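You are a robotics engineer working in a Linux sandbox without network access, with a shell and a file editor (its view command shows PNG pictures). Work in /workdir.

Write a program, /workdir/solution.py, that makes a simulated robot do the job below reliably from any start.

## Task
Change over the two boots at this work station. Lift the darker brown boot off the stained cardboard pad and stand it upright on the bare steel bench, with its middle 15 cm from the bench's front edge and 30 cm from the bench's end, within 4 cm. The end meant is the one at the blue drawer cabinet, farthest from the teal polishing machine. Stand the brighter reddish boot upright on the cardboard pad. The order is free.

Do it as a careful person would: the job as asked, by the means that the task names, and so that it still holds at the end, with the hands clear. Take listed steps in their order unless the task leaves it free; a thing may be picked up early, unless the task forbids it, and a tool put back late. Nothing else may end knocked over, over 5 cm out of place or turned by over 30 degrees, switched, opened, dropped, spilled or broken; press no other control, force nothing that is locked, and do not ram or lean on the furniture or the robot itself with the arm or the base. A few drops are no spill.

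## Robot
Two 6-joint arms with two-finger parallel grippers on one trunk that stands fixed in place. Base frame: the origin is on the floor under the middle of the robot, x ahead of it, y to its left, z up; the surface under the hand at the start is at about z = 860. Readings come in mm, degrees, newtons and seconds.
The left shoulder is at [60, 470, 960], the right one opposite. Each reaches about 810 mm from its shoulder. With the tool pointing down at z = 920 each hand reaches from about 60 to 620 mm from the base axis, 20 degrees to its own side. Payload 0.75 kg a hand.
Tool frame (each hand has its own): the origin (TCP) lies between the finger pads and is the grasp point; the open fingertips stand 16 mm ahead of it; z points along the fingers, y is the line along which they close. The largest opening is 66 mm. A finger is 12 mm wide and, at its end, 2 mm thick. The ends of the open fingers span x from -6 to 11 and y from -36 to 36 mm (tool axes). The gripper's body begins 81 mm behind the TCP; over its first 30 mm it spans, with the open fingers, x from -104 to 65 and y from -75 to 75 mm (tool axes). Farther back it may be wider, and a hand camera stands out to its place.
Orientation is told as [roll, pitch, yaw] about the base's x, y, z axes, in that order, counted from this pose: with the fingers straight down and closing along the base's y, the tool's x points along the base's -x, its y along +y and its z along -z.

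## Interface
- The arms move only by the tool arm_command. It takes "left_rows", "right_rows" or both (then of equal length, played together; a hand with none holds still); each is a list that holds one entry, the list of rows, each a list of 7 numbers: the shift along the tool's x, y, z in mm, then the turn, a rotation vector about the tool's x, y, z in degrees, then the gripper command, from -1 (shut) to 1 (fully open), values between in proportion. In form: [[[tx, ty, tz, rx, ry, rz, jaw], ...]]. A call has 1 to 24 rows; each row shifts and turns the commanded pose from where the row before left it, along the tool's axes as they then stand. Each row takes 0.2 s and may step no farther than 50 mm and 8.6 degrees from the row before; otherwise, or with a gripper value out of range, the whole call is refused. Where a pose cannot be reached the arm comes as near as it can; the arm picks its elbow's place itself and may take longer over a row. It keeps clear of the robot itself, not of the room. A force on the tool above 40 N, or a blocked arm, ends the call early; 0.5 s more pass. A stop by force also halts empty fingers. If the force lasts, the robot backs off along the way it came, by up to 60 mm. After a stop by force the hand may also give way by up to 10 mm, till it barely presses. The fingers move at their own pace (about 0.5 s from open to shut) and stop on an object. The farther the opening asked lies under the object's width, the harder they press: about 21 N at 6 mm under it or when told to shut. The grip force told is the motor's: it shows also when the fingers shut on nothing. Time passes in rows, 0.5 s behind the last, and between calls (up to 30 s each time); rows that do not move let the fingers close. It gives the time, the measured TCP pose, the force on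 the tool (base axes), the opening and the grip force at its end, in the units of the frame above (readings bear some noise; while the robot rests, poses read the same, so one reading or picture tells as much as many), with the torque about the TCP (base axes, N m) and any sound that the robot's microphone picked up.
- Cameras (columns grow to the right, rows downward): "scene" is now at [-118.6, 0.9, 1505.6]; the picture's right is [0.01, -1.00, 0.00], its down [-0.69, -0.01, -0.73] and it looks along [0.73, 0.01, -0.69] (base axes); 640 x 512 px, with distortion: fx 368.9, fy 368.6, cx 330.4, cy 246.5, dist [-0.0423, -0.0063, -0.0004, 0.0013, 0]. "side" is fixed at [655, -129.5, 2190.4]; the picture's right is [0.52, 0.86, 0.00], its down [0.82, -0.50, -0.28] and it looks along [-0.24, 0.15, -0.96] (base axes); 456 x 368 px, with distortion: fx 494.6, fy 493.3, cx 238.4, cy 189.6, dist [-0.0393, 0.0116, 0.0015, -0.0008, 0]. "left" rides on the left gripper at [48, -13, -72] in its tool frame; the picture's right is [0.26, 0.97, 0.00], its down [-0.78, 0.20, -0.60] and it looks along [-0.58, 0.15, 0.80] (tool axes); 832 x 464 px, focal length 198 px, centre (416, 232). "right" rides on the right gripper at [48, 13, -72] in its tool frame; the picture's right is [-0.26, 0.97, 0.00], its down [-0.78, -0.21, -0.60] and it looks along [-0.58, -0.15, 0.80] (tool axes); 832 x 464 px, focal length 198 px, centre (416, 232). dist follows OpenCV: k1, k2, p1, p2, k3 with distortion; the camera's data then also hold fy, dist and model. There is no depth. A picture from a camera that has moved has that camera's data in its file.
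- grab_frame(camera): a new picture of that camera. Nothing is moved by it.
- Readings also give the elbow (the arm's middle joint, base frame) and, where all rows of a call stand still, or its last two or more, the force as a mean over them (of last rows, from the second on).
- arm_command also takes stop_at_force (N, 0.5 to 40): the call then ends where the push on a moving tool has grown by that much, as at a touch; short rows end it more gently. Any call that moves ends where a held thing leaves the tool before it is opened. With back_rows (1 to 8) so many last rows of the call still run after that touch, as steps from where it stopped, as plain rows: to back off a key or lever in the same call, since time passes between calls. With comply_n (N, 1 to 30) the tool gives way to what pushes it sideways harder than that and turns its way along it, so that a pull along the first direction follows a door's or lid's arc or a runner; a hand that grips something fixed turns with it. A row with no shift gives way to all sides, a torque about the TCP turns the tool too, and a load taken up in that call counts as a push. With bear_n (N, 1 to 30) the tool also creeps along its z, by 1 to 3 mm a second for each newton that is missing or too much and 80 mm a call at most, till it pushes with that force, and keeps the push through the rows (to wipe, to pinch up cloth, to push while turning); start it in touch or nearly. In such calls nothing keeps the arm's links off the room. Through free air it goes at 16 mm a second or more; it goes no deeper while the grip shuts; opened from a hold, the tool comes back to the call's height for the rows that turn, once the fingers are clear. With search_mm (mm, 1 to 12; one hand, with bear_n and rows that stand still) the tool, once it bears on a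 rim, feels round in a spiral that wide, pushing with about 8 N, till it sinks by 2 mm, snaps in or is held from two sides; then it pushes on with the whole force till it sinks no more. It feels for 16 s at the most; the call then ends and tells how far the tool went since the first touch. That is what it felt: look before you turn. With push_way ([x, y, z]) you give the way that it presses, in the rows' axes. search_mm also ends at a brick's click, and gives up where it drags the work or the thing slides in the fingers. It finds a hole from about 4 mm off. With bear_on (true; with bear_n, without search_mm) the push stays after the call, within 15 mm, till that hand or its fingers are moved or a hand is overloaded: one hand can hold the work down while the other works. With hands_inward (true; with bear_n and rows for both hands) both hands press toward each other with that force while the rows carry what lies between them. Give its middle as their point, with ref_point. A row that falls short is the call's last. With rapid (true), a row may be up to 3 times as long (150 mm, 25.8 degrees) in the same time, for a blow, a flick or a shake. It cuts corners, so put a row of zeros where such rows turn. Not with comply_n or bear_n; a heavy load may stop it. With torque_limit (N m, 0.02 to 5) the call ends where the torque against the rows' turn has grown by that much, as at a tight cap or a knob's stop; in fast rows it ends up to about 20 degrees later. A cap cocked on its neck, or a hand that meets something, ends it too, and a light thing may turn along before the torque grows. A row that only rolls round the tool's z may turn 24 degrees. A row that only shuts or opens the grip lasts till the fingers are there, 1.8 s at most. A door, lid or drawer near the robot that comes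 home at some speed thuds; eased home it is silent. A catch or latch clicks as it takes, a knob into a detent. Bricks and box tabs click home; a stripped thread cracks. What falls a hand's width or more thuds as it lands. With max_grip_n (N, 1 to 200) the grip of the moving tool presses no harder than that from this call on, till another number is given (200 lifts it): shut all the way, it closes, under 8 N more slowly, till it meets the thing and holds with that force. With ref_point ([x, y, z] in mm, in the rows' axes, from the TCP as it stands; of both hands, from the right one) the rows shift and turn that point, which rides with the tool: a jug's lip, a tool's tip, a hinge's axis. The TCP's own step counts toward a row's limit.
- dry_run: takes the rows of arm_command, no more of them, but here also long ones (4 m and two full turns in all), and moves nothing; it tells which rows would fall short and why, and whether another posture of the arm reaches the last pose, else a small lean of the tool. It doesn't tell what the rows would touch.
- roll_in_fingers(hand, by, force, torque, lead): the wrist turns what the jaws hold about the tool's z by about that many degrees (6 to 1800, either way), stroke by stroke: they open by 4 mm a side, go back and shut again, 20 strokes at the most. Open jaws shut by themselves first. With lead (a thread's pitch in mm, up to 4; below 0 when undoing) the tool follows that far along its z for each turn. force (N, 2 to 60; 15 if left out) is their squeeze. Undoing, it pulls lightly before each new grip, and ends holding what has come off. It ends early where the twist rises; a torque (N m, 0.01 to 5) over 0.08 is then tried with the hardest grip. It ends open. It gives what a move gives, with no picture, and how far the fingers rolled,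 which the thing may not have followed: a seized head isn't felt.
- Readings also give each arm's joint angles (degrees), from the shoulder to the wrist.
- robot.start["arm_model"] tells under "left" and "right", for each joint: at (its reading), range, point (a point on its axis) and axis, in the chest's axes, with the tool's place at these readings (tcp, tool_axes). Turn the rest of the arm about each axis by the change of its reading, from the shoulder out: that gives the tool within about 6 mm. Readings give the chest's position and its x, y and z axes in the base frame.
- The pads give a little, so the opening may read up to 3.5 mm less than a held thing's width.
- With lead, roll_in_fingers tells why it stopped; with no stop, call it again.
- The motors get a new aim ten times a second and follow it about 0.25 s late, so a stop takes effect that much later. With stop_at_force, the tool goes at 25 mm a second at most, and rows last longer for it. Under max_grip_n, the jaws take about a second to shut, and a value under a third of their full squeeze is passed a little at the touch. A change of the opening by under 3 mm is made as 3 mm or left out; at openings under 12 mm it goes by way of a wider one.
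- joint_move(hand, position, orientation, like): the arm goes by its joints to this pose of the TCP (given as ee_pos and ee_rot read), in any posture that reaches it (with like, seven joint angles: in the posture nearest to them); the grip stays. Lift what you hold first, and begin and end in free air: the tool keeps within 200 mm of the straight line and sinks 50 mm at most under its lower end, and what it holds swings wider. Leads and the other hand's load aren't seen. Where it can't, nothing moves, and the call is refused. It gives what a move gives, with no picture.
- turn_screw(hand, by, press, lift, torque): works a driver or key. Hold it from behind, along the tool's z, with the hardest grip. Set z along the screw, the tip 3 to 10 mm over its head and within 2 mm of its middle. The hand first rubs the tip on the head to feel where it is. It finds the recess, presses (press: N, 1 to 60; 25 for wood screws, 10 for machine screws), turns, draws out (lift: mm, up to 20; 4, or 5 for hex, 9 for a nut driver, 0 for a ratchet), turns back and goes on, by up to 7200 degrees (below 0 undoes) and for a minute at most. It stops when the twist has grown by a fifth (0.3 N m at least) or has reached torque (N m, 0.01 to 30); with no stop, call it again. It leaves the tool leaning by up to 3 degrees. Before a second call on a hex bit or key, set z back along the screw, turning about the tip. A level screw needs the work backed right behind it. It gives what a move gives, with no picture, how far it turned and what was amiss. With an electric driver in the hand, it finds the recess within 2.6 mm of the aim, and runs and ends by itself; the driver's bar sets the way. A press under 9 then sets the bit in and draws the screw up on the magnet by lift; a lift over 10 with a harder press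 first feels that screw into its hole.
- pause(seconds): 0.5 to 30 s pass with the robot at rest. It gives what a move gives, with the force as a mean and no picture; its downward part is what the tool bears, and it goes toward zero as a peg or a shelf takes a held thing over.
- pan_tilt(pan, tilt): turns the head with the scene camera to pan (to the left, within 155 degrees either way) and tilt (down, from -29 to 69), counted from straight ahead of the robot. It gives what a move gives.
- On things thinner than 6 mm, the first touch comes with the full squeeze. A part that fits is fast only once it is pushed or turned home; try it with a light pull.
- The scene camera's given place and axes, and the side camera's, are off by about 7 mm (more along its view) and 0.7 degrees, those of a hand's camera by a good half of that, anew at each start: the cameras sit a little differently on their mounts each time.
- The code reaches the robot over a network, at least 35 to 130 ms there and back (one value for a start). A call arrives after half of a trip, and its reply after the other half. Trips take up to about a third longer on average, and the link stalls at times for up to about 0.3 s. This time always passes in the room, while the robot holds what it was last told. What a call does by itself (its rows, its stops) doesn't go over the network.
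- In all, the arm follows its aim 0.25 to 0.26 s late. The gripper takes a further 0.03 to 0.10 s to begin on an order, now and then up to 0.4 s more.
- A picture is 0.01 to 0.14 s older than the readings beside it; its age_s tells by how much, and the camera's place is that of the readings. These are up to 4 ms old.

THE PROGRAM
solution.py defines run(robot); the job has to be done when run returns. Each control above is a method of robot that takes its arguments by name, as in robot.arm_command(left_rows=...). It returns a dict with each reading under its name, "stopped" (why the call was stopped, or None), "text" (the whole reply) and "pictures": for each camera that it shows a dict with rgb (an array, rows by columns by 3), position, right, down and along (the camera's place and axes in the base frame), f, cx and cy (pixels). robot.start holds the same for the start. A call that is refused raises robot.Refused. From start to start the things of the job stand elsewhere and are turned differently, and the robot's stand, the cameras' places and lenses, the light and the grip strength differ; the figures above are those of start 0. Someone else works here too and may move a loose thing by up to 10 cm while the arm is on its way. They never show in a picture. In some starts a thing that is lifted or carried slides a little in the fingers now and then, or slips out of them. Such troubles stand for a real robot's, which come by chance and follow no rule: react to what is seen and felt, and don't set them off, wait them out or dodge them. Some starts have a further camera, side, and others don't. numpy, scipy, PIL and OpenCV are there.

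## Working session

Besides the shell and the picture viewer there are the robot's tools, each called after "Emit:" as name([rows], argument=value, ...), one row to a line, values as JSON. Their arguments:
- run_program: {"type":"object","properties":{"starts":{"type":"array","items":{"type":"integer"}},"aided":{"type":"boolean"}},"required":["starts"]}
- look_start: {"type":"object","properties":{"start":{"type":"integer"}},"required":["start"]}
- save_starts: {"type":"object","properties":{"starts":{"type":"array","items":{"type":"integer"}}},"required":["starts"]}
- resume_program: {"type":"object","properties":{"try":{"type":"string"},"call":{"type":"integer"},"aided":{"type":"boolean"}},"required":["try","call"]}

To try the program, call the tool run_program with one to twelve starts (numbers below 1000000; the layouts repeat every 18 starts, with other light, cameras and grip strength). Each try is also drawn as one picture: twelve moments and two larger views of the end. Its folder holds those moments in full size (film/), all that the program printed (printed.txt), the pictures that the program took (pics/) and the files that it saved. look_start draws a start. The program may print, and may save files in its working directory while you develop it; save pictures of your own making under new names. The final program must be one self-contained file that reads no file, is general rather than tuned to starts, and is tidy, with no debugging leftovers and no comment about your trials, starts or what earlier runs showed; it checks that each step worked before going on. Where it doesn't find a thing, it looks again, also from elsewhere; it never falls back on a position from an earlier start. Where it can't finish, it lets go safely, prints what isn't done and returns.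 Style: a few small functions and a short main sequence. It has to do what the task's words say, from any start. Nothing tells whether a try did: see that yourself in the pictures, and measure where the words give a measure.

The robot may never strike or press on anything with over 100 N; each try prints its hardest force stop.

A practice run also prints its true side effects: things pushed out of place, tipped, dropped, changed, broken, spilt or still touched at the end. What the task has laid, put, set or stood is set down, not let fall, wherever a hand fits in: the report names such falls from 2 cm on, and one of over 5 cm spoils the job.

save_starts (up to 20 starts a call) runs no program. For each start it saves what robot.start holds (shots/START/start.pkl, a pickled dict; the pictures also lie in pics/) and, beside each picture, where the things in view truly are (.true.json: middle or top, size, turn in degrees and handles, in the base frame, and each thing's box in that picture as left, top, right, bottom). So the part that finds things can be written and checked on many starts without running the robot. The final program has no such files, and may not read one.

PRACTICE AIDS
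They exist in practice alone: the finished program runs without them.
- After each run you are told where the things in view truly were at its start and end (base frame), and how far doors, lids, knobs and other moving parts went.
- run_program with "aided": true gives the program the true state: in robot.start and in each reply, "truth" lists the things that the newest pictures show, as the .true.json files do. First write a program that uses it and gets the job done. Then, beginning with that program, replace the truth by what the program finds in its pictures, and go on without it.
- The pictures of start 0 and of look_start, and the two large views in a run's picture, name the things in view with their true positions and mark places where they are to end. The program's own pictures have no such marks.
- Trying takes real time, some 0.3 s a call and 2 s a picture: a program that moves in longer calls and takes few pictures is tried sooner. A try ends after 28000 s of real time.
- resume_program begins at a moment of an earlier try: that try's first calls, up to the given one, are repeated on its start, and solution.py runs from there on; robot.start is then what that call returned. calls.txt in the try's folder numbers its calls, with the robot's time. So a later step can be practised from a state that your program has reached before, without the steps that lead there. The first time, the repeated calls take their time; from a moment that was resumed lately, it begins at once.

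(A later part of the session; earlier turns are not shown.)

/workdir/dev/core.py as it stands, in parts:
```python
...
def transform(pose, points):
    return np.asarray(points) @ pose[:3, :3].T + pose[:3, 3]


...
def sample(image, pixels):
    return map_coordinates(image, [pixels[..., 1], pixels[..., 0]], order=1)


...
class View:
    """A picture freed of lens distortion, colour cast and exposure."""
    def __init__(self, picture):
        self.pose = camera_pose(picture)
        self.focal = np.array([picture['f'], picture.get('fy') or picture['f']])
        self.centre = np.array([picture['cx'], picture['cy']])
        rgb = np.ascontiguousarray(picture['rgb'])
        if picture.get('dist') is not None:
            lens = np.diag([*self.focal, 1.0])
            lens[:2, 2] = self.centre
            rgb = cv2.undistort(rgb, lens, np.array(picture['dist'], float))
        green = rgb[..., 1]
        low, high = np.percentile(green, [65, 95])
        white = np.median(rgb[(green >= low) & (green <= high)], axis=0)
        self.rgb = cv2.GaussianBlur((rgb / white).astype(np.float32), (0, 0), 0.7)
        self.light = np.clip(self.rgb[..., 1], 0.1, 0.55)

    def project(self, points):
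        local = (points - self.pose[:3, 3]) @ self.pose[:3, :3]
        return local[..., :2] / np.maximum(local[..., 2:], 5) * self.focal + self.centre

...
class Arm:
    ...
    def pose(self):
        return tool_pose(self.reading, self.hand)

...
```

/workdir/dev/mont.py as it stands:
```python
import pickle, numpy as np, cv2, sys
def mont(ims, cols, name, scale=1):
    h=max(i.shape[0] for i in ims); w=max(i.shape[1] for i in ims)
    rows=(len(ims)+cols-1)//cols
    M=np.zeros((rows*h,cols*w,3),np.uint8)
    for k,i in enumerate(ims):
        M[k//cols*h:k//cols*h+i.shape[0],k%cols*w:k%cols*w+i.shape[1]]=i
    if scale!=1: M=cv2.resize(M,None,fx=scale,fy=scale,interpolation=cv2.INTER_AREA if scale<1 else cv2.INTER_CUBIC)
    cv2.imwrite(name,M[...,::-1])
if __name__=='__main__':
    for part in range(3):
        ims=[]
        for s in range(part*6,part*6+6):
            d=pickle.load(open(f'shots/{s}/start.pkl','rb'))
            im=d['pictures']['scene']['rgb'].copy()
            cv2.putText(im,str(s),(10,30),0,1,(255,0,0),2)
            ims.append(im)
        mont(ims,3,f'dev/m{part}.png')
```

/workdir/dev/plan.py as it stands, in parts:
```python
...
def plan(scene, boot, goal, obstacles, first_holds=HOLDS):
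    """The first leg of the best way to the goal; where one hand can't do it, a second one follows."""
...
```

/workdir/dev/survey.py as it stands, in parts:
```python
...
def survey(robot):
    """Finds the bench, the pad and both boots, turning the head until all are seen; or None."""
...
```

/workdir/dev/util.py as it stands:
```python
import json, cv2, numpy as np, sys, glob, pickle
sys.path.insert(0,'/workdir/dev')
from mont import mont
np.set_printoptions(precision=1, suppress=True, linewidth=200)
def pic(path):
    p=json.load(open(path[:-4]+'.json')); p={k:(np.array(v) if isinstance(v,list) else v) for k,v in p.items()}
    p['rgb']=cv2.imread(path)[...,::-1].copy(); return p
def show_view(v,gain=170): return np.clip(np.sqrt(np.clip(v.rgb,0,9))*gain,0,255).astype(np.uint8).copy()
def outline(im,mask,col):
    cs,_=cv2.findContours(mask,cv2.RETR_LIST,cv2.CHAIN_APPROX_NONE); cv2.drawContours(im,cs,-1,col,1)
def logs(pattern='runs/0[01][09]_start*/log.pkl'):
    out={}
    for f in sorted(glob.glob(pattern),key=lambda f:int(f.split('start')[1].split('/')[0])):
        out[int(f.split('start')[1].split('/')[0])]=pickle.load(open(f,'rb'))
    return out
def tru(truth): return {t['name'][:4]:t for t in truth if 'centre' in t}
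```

View /workdir/dev/b.png

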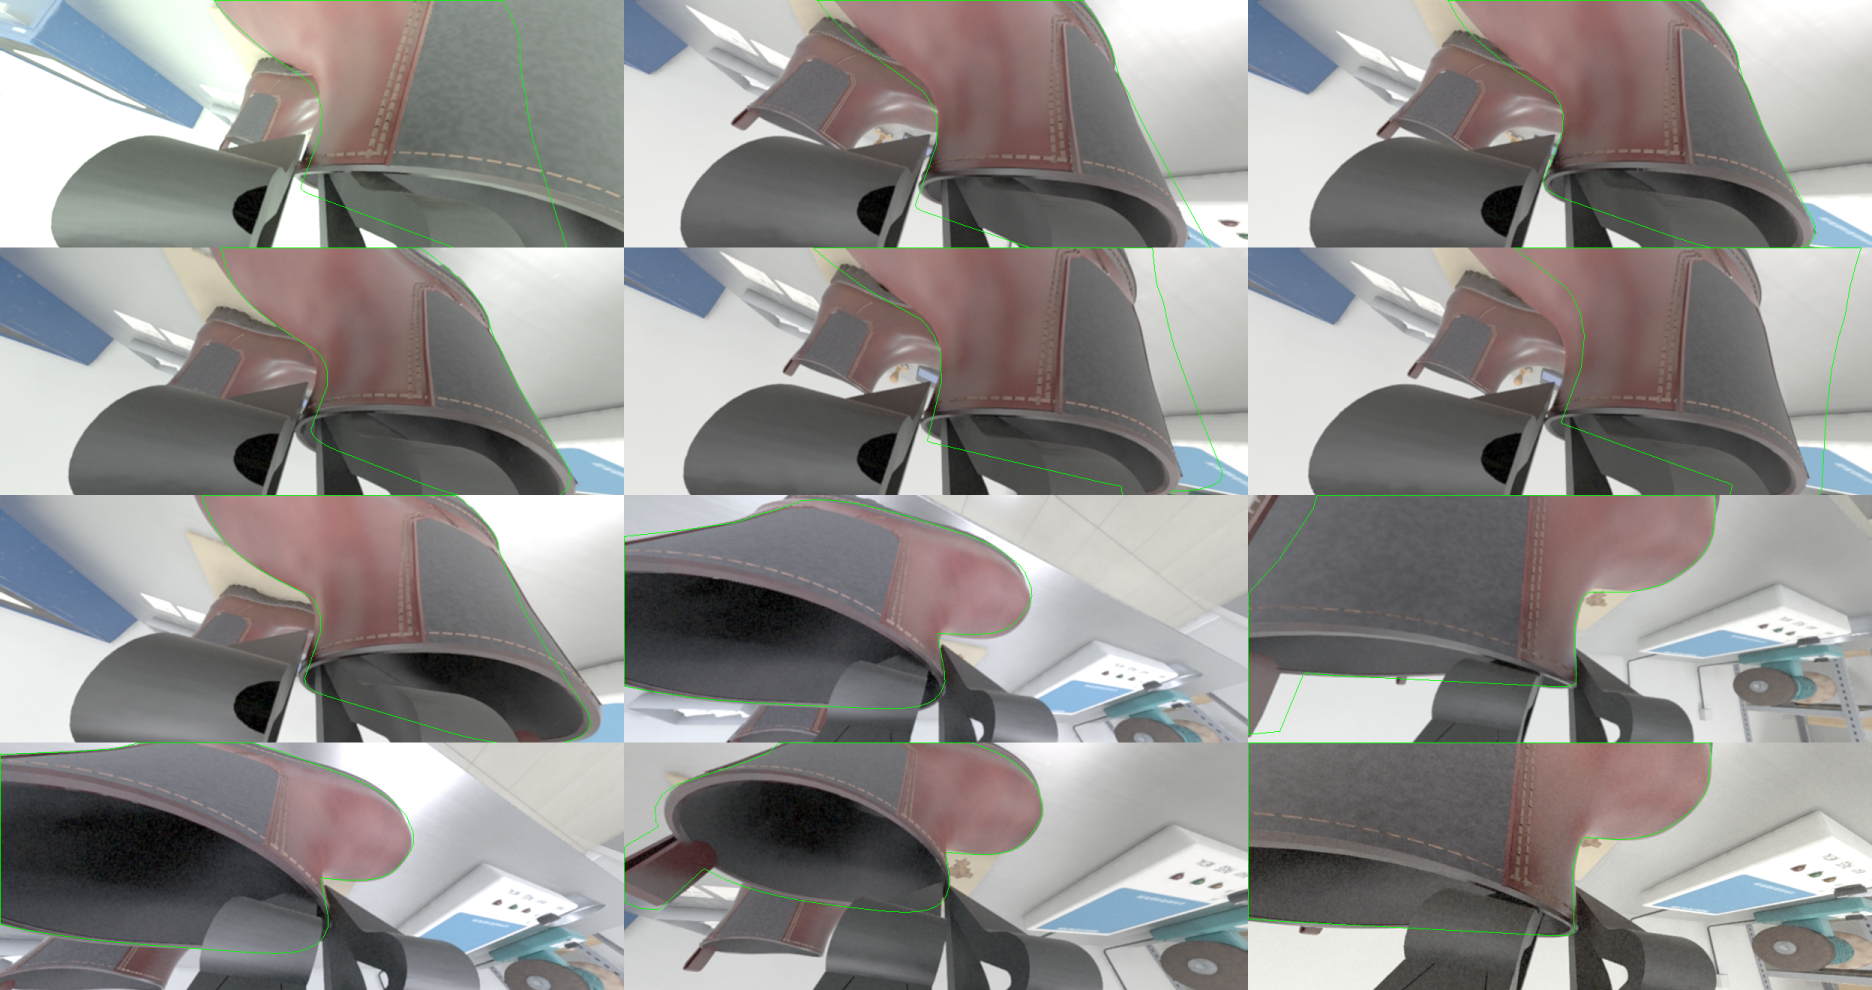

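```bash
cd /workdir; cat > dev/t20.py <<'EOF'
from util import *
exec(open('dev/core.py').read()+open('dev/survey.py').read()+open('dev/plan.py').read())
ims=[]
for s,L in logs('runs/011_*/log.pkl').items():
    for e in L:
        if e[0] not in('shut','held'): continue
        kind,name,p,truth,mount,err,w,hold=e
        v=View(p); tool=v.pose@inv(mount); v.pose=tool@err@mount
        t=tru(truth)[name]
        if kind=='shut':
            side=np.sign(hold[1,2]); tilt=np.degrees(np.arcsin(abs(hold[1,2])))
            c=v.project(transform(tool@inv(hold),np.array([-20,-side*25,160.]))).round().astype(int)
            g0=v.rgb[...,1]; z0=tool[2,3]-t['centre'][2]
            im=show_view(v,210); cv2.rectangle(im,tuple(c-(50,50)),tuple(c+(50,50)),(0,255,0)); ims.append(im[:330])
            print(s,name,'side',side,'tilt %.0f'%tilt,c,'w',w)
        else:
            def bp(g): g=np.log(g+0.03); return cv2.GaussianBlur(g,(0,0),2)-cv2.GaussianBlur(g,(0,0),12)
            T=bp(g0)[c[1]-50:c[1]+50,c[0]-50:c[0]+50]
            r=cv2.matchTemplate(bp(v.rgb[...,1]),T,cv2.TM_CCOEFF_NORMED); _,sc,_,loc=cv2.minMaxLoc(r)
            print('     w %.1f score %.2f'%(w,sc),np.array(loc)+50-c,'true slide %.0f tilt %d low %.0f'%(tool[2,3]-t['centre'][2]-z0,t['tilt'],t['foot_top_z'][0]-860))
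mont(ims[:15],3,'dev/b.png',0.6)
EOF
python3 dev/t20.py | head -150
```

```text
18 dark side -1.0 tilt 37 [350 175] w 10.9
     w 10.2 score 0.70 [22  3] true slide -0 tilt 2 low 9
     w 10.2 score 0.70 [22  3] true slide -1 tilt 1 low 20
     w 10.2 score 0.72 [21  3] true slide -1 tilt 3 low 37
     w 10.2 score 0.69 [21  3] true slide 1 tilt 2 low 31
     w 10.2 score 0.70 [20  2] true slide 4 tilt 2 low 33
     w 9.9 score 0.73 [20  2] true slide 7 tilt 3 low 17
     w 9.9 score 0.74 [ -8 -12] true slide 7 tilt 4 low -1
     w 10.2 score 0.78 [ -8 -10] true slide 7 tilt 1 low 0
18 redd side 1.0 tilt 28 [469 203] w 8.5
     w 5.1 score 0.69 [  4 -14] true slide 2 tilt 11 low 4
     w 5.1 score 0.69 [  5 -14] true slide 1 tilt 12 low 16
     w 5.1 score 0.68 [  4 -14] true slide 2 tilt 12 low 13
     w 5.1 score 0.67 [  3 -14] true slide 2 tilt 12 low 15
     w 4.8 score 0.67 [  3 -14] true slide 2 tilt 12 low 11
     w 4.8 score 0.64 [  3 -14] true slide 3 tilt 12 low 12
     w 5.1 score 0.67 [  6 -17] true slide 2 tilt 11 low 1
     w 5.1 score 0.67 [  6 -17] true slide 2 tilt 11 low 0
19 redd side -1.0 tilt 22 [395 193] w 6.5
     w 6.5 score 0.92 [0 0] true slide 1 tilt 1 low 22
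     w 6.5 score 0.90 [-1  0] true slide 0 tilt 0 low 28
     w 6.5 score 0.86 [0 1] true slide 1 tilt 2 low 36
     w 6.5 score 0.84 [0 1] true slide 0 tilt 1 low 29
     w 6.5 score 0.85 [0 0] true slide 1 tilt 1 low 30
     w 6.5 score 0.86 [0 0] true slide 1 tilt 1 low 0
     w 6.5 score 0.86 [0 0] true slide 1 tilt 1 low 0
19 dark side -1.0 tilt 44 [377 212] w 12.7
     w 12.2 score 0.79 [ 1 -1] true slide -0 tilt 1 low 4
     w 11.6 score 0.69 [ 2 -1] true slide -0 tilt 2 low 4
     w 11.2 score 0.65 [ 3 -1] true slide -2 tilt 4 low 34
     w 11.2 score 0.67 [ 3 -2] true slide -2 tilt 4 low 31
     w 11.2 score 0.60 [ 2 -1] true slide -1 tilt 3 low 35
     w 11.2 score 0.55 [ 2 -1] true slide -0 tilt 3 low 0
     w 11.2 score 0.57 [ 2 -1] true slide -0 tilt 3 low -1
19 dark side -1.0 tilt 46 [369 227] w 12.7
     w 12.0 score 0.85 [ 0 -2] true slide 1 tilt 0 low 0
     w 11.8 score 0.81 [ 0 -2] true slide 2 tilt 1 low 0
     w 11.6 score 0.72 [ 0 -1] true slide 6 tilt 1 low 24
     w 11.6 score 0.71 [ 0 -1] true slide 12 tilt 2 low 17
     w 11.6 score 0.64 [ 0 -1] true slide 14 tilt 4 low 14
     w 11.2 score 0.61 [-1  8] true slide 15 tilt 1 low 0
     w 11.2 score 0.58 [-1  8] true slide 14 tilt 0 low 0
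19 redd side -1.0 tilt 46 [394 207] w 23.2
     w 11.6 score 0.48 [-175  -61] true slide -1 tilt 3 low -1
     w 8.6 score 0.49 [-258    0] true slide -1 tilt 10 low 6
     w 8.6 score 0.55 [-258   -1] true slide -0 tilt 13 low 24
     w 8.6 score 0.53 [-257   -1] true slide -1 tilt 12 low 23
     w 8.6 score 0.52 [-258   -1] true slide -1 tilt 13 low 25
     w 8.6 score 0.50 [-257   -1] true slide -0 tilt 12 low 22
     w 8.6 score 0.53 [  90 -121] true slide -0 tilt 13 low 1
     w 8.6 score 0.55 [  91 -120] true slide -1 tilt 14 low 1
19 redd side -1.0 tilt 46 [391 204] w 15.4
     w 13.1 score 0.62 [-4 -3] true slide 0 tilt 1 low 4
     w 10.4 score 0.52 [-6 -7] true slide 0 tilt 4 low 4
     w 10.1 score 0.49 [-7 -6] true slide 3 tilt 8 low 32
     w 10.1 score 0.48 [-7 -7] true slide 3 tilt 8 low 3
     w 10.1 score 0.49 [-7 -7] true slide 2 tilt 8 low 3
20 dark side -1.0 tilt 44 [395 198] w 12.8
     w 12.0 score 0.72 [-3 -4] true slide -0 tilt 1 low 3
     w 12.0 score 0.64 [-3 -4] true slide -0 tilt 2 low 15
     w 12.0 score 0.60 [-4 -5] true slide -0 tilt 1 low 17
     w 12.0 score 0.51 [ 2 -2] true slide -2 tilt 4 low 3
     w 12.0 score 0.50 [ 2 -2] true slide -2 tilt 4 low 3
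20 dark side -1.0 tilt 45 [415 198] w 13.6
     w 12.0 score 0.76 [-3 -4] true slide -1 tilt 0 low 4
     w 9.6 score 0.59 [-9 -9] true slide 2 tilt 6 low 3
     w 9.2 score 0.59 [-9 -9] true slide 1 tilt 10 low 29
     w 7.6 score 0.50 [-13  -7] true slide 2 tilt 14 low 21
     w 7.2 score 0.47 [-14  -7] true slide 4 tilt 13 low 21
     w 7.2 score 0.54 [359 -27] true slide 5 tilt 12 low 29
     w 7.2 score 0.57 [-14  -8] true slide 5 tilt 11 low 4
     w 7.6 score 0.61 [-14  -8] true slide 5 tilt 12 low -4
20 dark side -1.0 tilt 19 [366 211] w 4.8
     w 4.8 score 0.96 [0 0] true slide 0 tilt 2 low 30
     w 4.8 score 0.96 [0 0] true slide 1 tilt 2 low 32
     w 4.8 score 0.98 [0 0] true slide 1 tilt 2 low 24
     w 4.4 score 0.91 [-1 -3] true slide 3 tilt 4 low 24
     w 4.4 score 0.96 [ 0 -1] true slide 2 tilt 4 low -2
     w 4.4 score 0.93 [ 0 -1] true slide 2 tilt 3 low -1
20 redd side -1.0 tilt 43 [391 175] w 13.6
     w 12.4 score 0.50 [ -5 -11] true slide -0 tilt 3 low -1
     w 12.0 score 0.45 [ -6 -14] true slide 1 tilt 3 low 15
     w 11.6 score 0.40 [-282  -63] true slide 1 tilt 4 low 29
     w 11.6 score 0.41 [  -1 -125] true slide 1 tilt 4 low 27
     w 11.6 score 0.43 [195  43] true slide 0 tilt 4 low 27
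     w 11.6 score 0.46 [217  50] true slide 1 tilt 4 low 27
     w 11.6 score 0.46 [220  49] true slide 0 tilt 5 low 3
     w 11.6 score 0.46 [220  49] true slide 1 tilt 5 low 3
21 redd side -1.0 tilt 25 [401 187] w 7.4
     w 6.1 score 0.94 [-2 -2] true slide 0 tilt 3 low 19
     w 6.1 score 0.91 [-2 -2] true slide 0 tilt 4 low 23
     w 6.1 score 0.93 [-2 -2] true slide 1 tilt 5 low 25
     w 6.1 score 0.92 [-1 -2] true slide -1 tilt 5 low 23
     w 6.7 score 0.91 [-1 -2] true slide -0 tilt 4 low -2
     w 6.7 score 0.91 [-1 -3] true slide -0 tilt 3 low 0
24 dark side -1.0 tilt 49 [397 217] w 20.4
     w 13.6 score 0.64 [ 0 -3] true slide 0 tilt 1 low 4
     w 12.4 score 0.60 [-48 -11] true slide -1 tilt 1 low 8
     w 12.4 score 0.63 [-47 -11] true slide -0 tilt 4 low 30
     w 12.4 score 0.63 [-46 -11] true slide -1 tilt 5 low 45
     w 12.4 score 0.64 [-49 -12] true slide -2 tilt 4 low 35
     w 12.4 score 0.62 [-43 -11] true slide -3 tilt 5 low 28
     w 12.4 score 0.59 [-49 -13] true slide -2 tilt 5 low -1
     w 12.4 score 0.57 [-52 -14] true slide -2 tilt 5 low -2
24 dark side 1.0 tilt 26 [430 187] w 8.0
     w 8.0 score 0.83 [1 2] true slide 1 tilt 4 low 9
     w 8.0 score 0.83 [1 2] true slide 1 tilt 4 low 23
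     w 7.6 score 0.79 [2 1] true slide 2 tilt 2 low 33
     w 7.6 score 0.89 [2 0] true slide 1 tilt 1 low -1
     w 7.6 score 0.94 [1 0] true slide 2 tilt 1 low -1
24 redd side -1.0 tilt 26 [409 204] w 8.4
     w 8.4 score 0.93 [-1  0] true slide 0 tilt 2 low 20
     w 8.4 score 0.92 [-1  0] true slide -0 tilt 3 low 25
     w 8.4 score 0.93 [-1  0] true slide 0 tilt 3 low 29
     w 8.0 score 0.93 [-1  0] true slide -0 tilt 3 low 27
     w 8.0 score 0.93 [-1  0] true slide -0 tilt 2 low 28
     w 8.0 score 0.94 [-1 -1] true slide 0 tilt 3 low 26
     w 8.4 score 0.94 [-1 -1] true slide -1 tilt 2 low 3
     w 8.4 score 0.96 [-1 -1] true slide -1 tilt 2 low 3
27 redd side -1.0 tilt 32 [397 209] w 10.6
     w 10.5 score 0.98 [0 0] true slide 1 tilt 1 low 20
     w 10.5 score 0.99 [0 0] true slide 1 tilt 1 low -1
     w 10.6 score 0.99 [0 0] true slide 1 tilt 1 low -1
27 redd side -1.0 tilt 33 [398 213] w 10.4
     w 9.9 score 0.97 [0 0] true slide 1 tilt 1 low 20
     w 9.9 score 0.97 [0 0] true slide 1 tilt 1 low 26
     w 9.9 score 0.94 [0 0] true slide 2 tilt 3 low 30
     w 9.9 score 0.93 [-1 -1] true slide 3 tilt 3 low 26
     w 9.9 score 0.92 [-1 -1] true slide 2 tilt 2 low 25
     w 10.2 score 0.89 [ 0 -1] true slide 1 tilt 1 low -1
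     w 10.4 score 0.85 [-1 -2] true slide 1 tilt 0 low 0
27 dark side -1.0 tilt 42 [388 208] w 12.2
     w 11.8 score 0.88 [ 0 -2] true slide -0 tilt 1 low 3
     w 11.3 score 0.73 [-1 -4] true slide 0 tilt 2 low 11
     w 11.2 score 0.68 [ 1 -4] true slide 2 tilt 2 low 37
     w 11.2 score 0.70 [-3 -5] true slide 2 tilt 3 low 34
     w 11.2 score 0.69 [ 1 -4] true slide 3 tilt 1 low 30
     w 11.1 score 0.63 [-4 -6] true slide 0 tilt 4 low 33
     w 11.1 score 0.55 [-5 -7] true slide -0 tilt 3 low -2
     w 11.2 score 0.58 [-5 -6] true slide -1 tilt 3 low -1
27 dark side -1.0 tilt 24 [367 214] w 6.4
     w 6.2 score 0.90 [0 0] true slide -8 tilt 1 low 27
     w 6.2 score 0.91 [0 0] true slide 4 tilt 3 low 10
     w 5.7 score 0.85 [ 0 -2] true slide -2 tilt 2 low 21
     w 5.7 score 0.85 [ 0 -2] true slide -3 tilt 3 low 31
     w 5.6 score 0.85 [ 0 -2] true slide -4 tilt 3 low 30
     w 5.6 score 0.83 [ 0 -2] true slide -3 tilt 3 low 32
     w 5.5 score 0.86 [ 0 -2] true slide -3 tilt 4 low -2
     w 5.5 score 0.88 [ 0 -1] true slide -2 tilt 4 low -1
27 redd side -1.0 tilt 43 [382 210] w 14.6
```

View /workdir/dev/b.png

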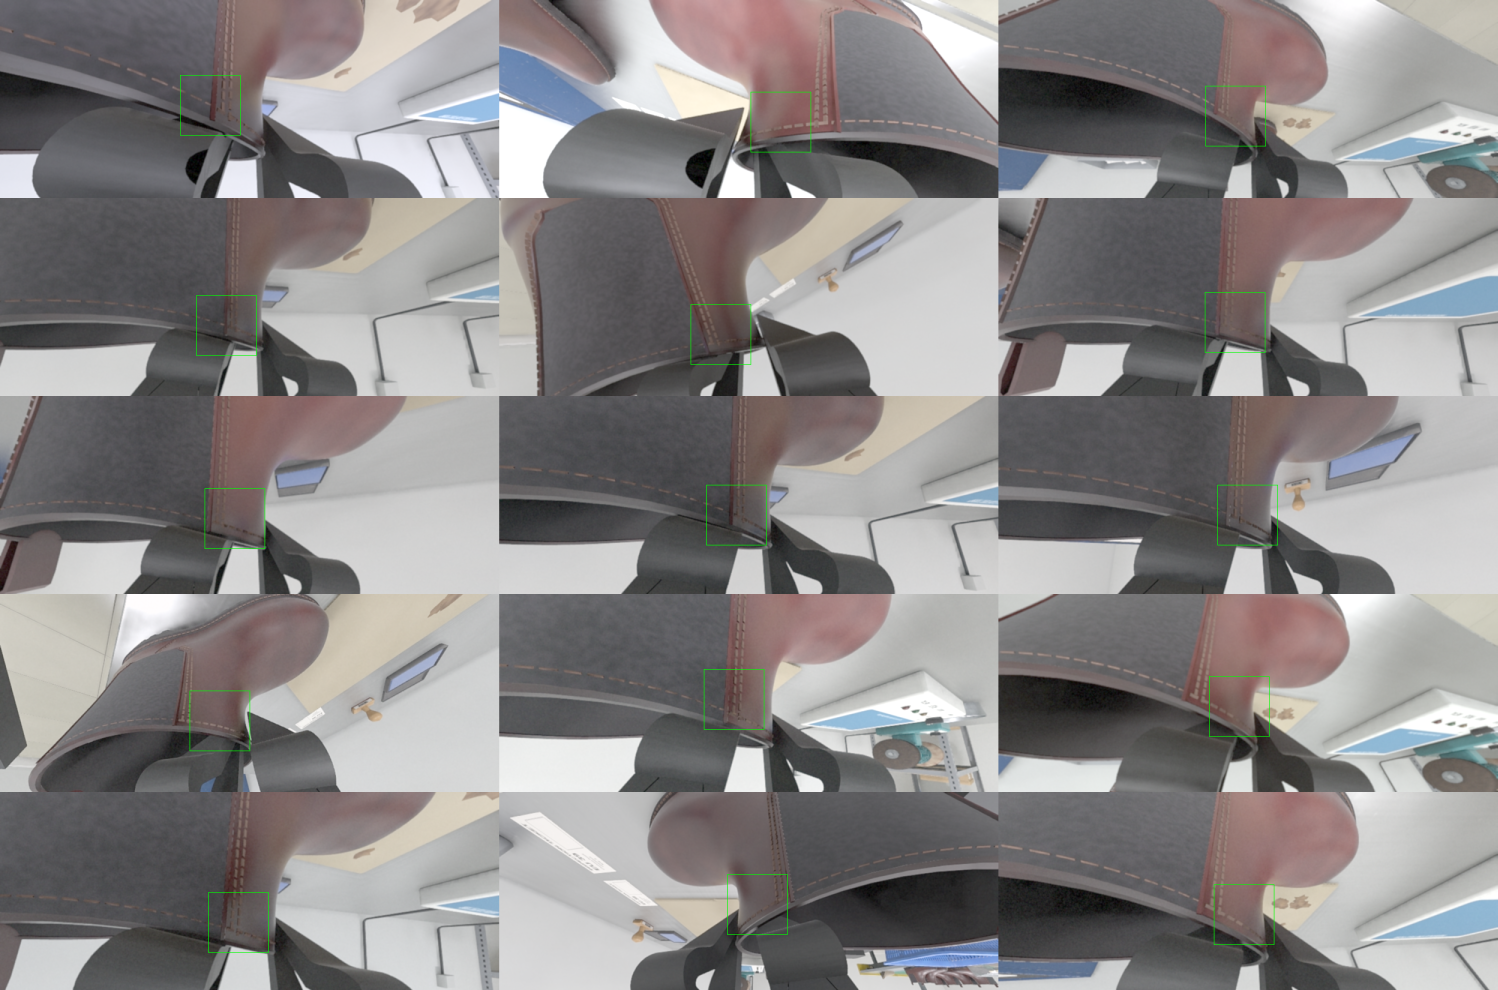

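```bash
cd /workdir; python3 - <<'EOF'
import re
s=open('dev/core.py').read()
s=s.replace("""        white = np.median(rgb[(green >= low) & (green <= high)], axis=0)""","""        white = np.median(rgb[(green >= max(low, 0.7 * high)) & (green <= high)], axis=0)""")
open('dev/core.py','w').write(s)
EOF
cat > dev/t21.py <<'EOF'
from util import *
exec(open('dev/core.py').read()+open('dev/survey.py').read()+open('dev/plan.py').read())
H=np.arange(130,186.)
def profile(v,boot,side):
    a=np.radians(np.linspace(15,60,16))
    wall=np.stack(np.broadcast_arrays(-45+39*np.cos(a),-side*39*np.sin(a),H[:,None]),-1)
    px=v.project(transform(boot,wall))
    rgb=cv2.GaussianBlur(v.rgb,(0,0),2)
    r=sample(rgb[...,0]/(rgb[...,1]+0.02),px)
    return np.percentile(r,80,axis=1),px
def top(pr):
    thr=1+0.5*(np.median(pr[:15])-1)
    return H[np.nonzero(pr>thr)[0].max()] if (pr>thr).any() else 0
ims=[]
def show(v,px,t):
    im=show_view(v,210)
    for h in (0,20,40,55): cv2.polylines(im,[px[h].round().astype(np.int32)],False,(0,255,0))
    if t: cv2.polylines(im,[px[int(t-130)].round().astype(np.int32)],False,(255,255,0))
    ims.append(im[:330,150:680])
rows=[]
for s,L in logs('runs/012_*/log.pkl').items():
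    for _,tilt,side,p,t,mount,err,w,hold,stand,t0 in L:
        if w<1: continue
        v=View(p); tool=v.pose@inv(mount); v.pose=tool@err@mount
        pr,px=profile(v,tool@inv(hold),side)
        ts=(tool[2,3]-(stand@hold)[2,3])-(t['centre'][2]-t0['centre'][2])
        rows.append((s,tilt,side,w,t['tilt'],ts,top(pr),100*np.median(pr[:15])))
        if ts>10 or abs(top(pr)-170)>8: show(v,px,top(pr)); print(np.array(rows[-1]))
R=np.array(rows); print(np.percentile(R[:,6],[0,5,25,50,75,95,100]),np.percentile(R[:,7],[0,5,50,100]))
for s,L in logs('runs/011_*/log.pkl').items():
    for e in L:
        if e[0] not in('shut','held'): continue
        kind,name,p,truth,mount,err,w,hold=e
        v=View(p); tool=v.pose@inv(mount); v.pose=tool@err@mount
        side=np.sign(hold[1,2]); pr,px=profile(v,tool@inv(hold),side)
        if kind=='shut': print('\n',s,name,'red %.2f'%np.median(pr[:15]),end=': ')
        print(int(top(pr)),'(%.0f)'%w,end=' ')
mont(ims[:16],4,'dev/b.png',0.8)
EOF
python3 dev/t21.py
```

```text
[ 18.   35.    1.    7.5  10.    2.5 160.  174.8]
[ 18.   45.    1.    7.5  13.   -2.  159.  158.3]
[ 19.   35.   -1.   11.2   1.    0.3 161.  160.5]
[ 19.   45.   -1.   12.5   2.   -0.5 160.  162.6]
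[ 19.   45.   -1.   12.3   2.   -0.3 161.  155.1]
[ 20.   35.   -1.    8.4   7.    2.9 161.  174.7]
[ 20.   25.   -1.    3.6   4.   36.7 143.  139.5]
[ 23.   45.   -1.    7.6  14.    3.  158.  156.4]
[ 23.   15.   -1.    4.4   4.   -2.1 180.  188.1]
[ 23.   25.   -1.    7.6   3.    0.5 159.  168. ]
[ 23.   45.   -1.    8.   13.    1.3 159.  156.1]
[ 23.   35.   -1.    8.    8.   -2.8 161.  161.7]
[ 24.   45.   -1.    8.   13.   -0.2 157.  153.1]
[ 24.   35.   -1.    8.8  11.   -0.1 159.  169.1]
[ 24.   45.   -1.   11.6   2.    1.1 161.  143.9]
[ 25.   45.   -1.   11.2   3.    0.7 159.  154.2]
[ 26.   35.   -1.    7.6  10.    3.2 157.  185.6]
[ 28.   35.   -1.    7.4  11.    0.4 159.  159.9]
[ 28.   45.   -1.    4.8   2.   22.5 159.  141.3]
[ 29.   15.   -1.    4.8   1.   -0.2 181.  184.3]
[ 30.   45.   -1.    7.6  15.    3.  161.  155. ]
[ 34.   35.   -1.    6.7   9.    2.3 159.  178.2]
[ 34.   35.   -1.    8.1   9.    0.7 155.  185.6]
[ 34.   45.   -1.    2.6   4.   28.  154.  145.5]
[143.  157.4 162.  166.  171.  176.  181. ] [136.9 141.2 161.9 195.5]

 18 dark red 1.30: 163 (11) 162 (10) 162 (10) 162 (10) 162 (10) 164 (10) 164 (10) 164 (10) 164 (10) 
 18 redd red 1.67: 169 (8) 166 (5) 165 (5) 166 (5) 163 (5) 162 (5) 166 (5) 163 (5) 163 (5) 
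 19 redd red 1.61: 165 (6) 166 (6) 166 (6) 167 (6) 165 (6) 163 (6) 169 (6) 169 (6) 
 19 dark red 1.26: 154 (13) 154 (12) 159 (12) 153 (11) 152 (11) 157 (11) 162 (11) 163 (11) 
 19 dark red 1.57: 159 (13) 160 (12) 160 (12) 160 (12) 160 (12) 158 (12) 162 (11) 162 (11) 
 19 redd red 1.46: 169 (23) 165 (12) 162 (9) 162 (9) 163 (9) 162 (9) 163 (9) 155 (9) 162 (9) 
 19 redd red 1.48: 161 (15) 163 (13) 160 (10) 165 (10) 165 (10) 165 (10) 
 20 dark red 1.29: 150 (13) 161 (12) 157 (12) 161 (12) 152 (12) 151 (12) 
 20 dark red 1.30: 152 (14) 156 (12) 152 (10) 150 (9) 150 (8) 153 (7) 150 (7) 152 (7) 150 (8) 
 20 dark red 1.47: 169 (5) 170 (5) 170 (5) 169 (5) 169 (4) 169 (4) 169 (4) 
 20 redd red 1.52: 167 (14) 165 (12) 170 (12) 170 (12) 166 (12) 153 (12) 154 (12) 154 (12) 156 (12) 
 21 redd red 1.82: 164 (7) 164 (6) 165 (6) 163 (6) 164 (6) 163 (7) 163 (7) 
 24 dark red 1.43: 151 (20) 149 (14) 163 (12) 163 (12) 153 (12) 151 (12) 152 (12) 154 (12) 154 (12) 
 24 dark red 1.24: 170 (8) 171 (8) 170 (8) 156 (8) 156 (8) 155 (8) 
 24 redd red 1.63: 165 (8) 164 (8) 165 (8) 164 (8) 164 (8) 167 (8) 161 (8) 160 (8) 160 (8) 
 27 redd red 1.71: 169 (11) 169 (10) 169 (10) 169 (11) 
 27 redd red 1.55: 167 (10) 167 (10) 167 (10) 166 (10) 166 (10) 166 (10) 167 (10) 166 (10) 
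 27 dark red 1.31: 165 (12) 161 (12) 163 (11) 158 (11) 155 (11) 159 (11) 166 (11) 166 (11) 167 (11) 
 27 dark red 1.66: 165 (6) 166 (6) 165 (6) 163 (6) 166 (6) 164 (6) 168 (6) 167 (6) 168 (6) 
 27 redd red 1.48: 169 (15) 165 (12) 165 (11) 165 (11) 164 (11) 162 (11) 164 (11) 164 (11) 164 (11) 
```

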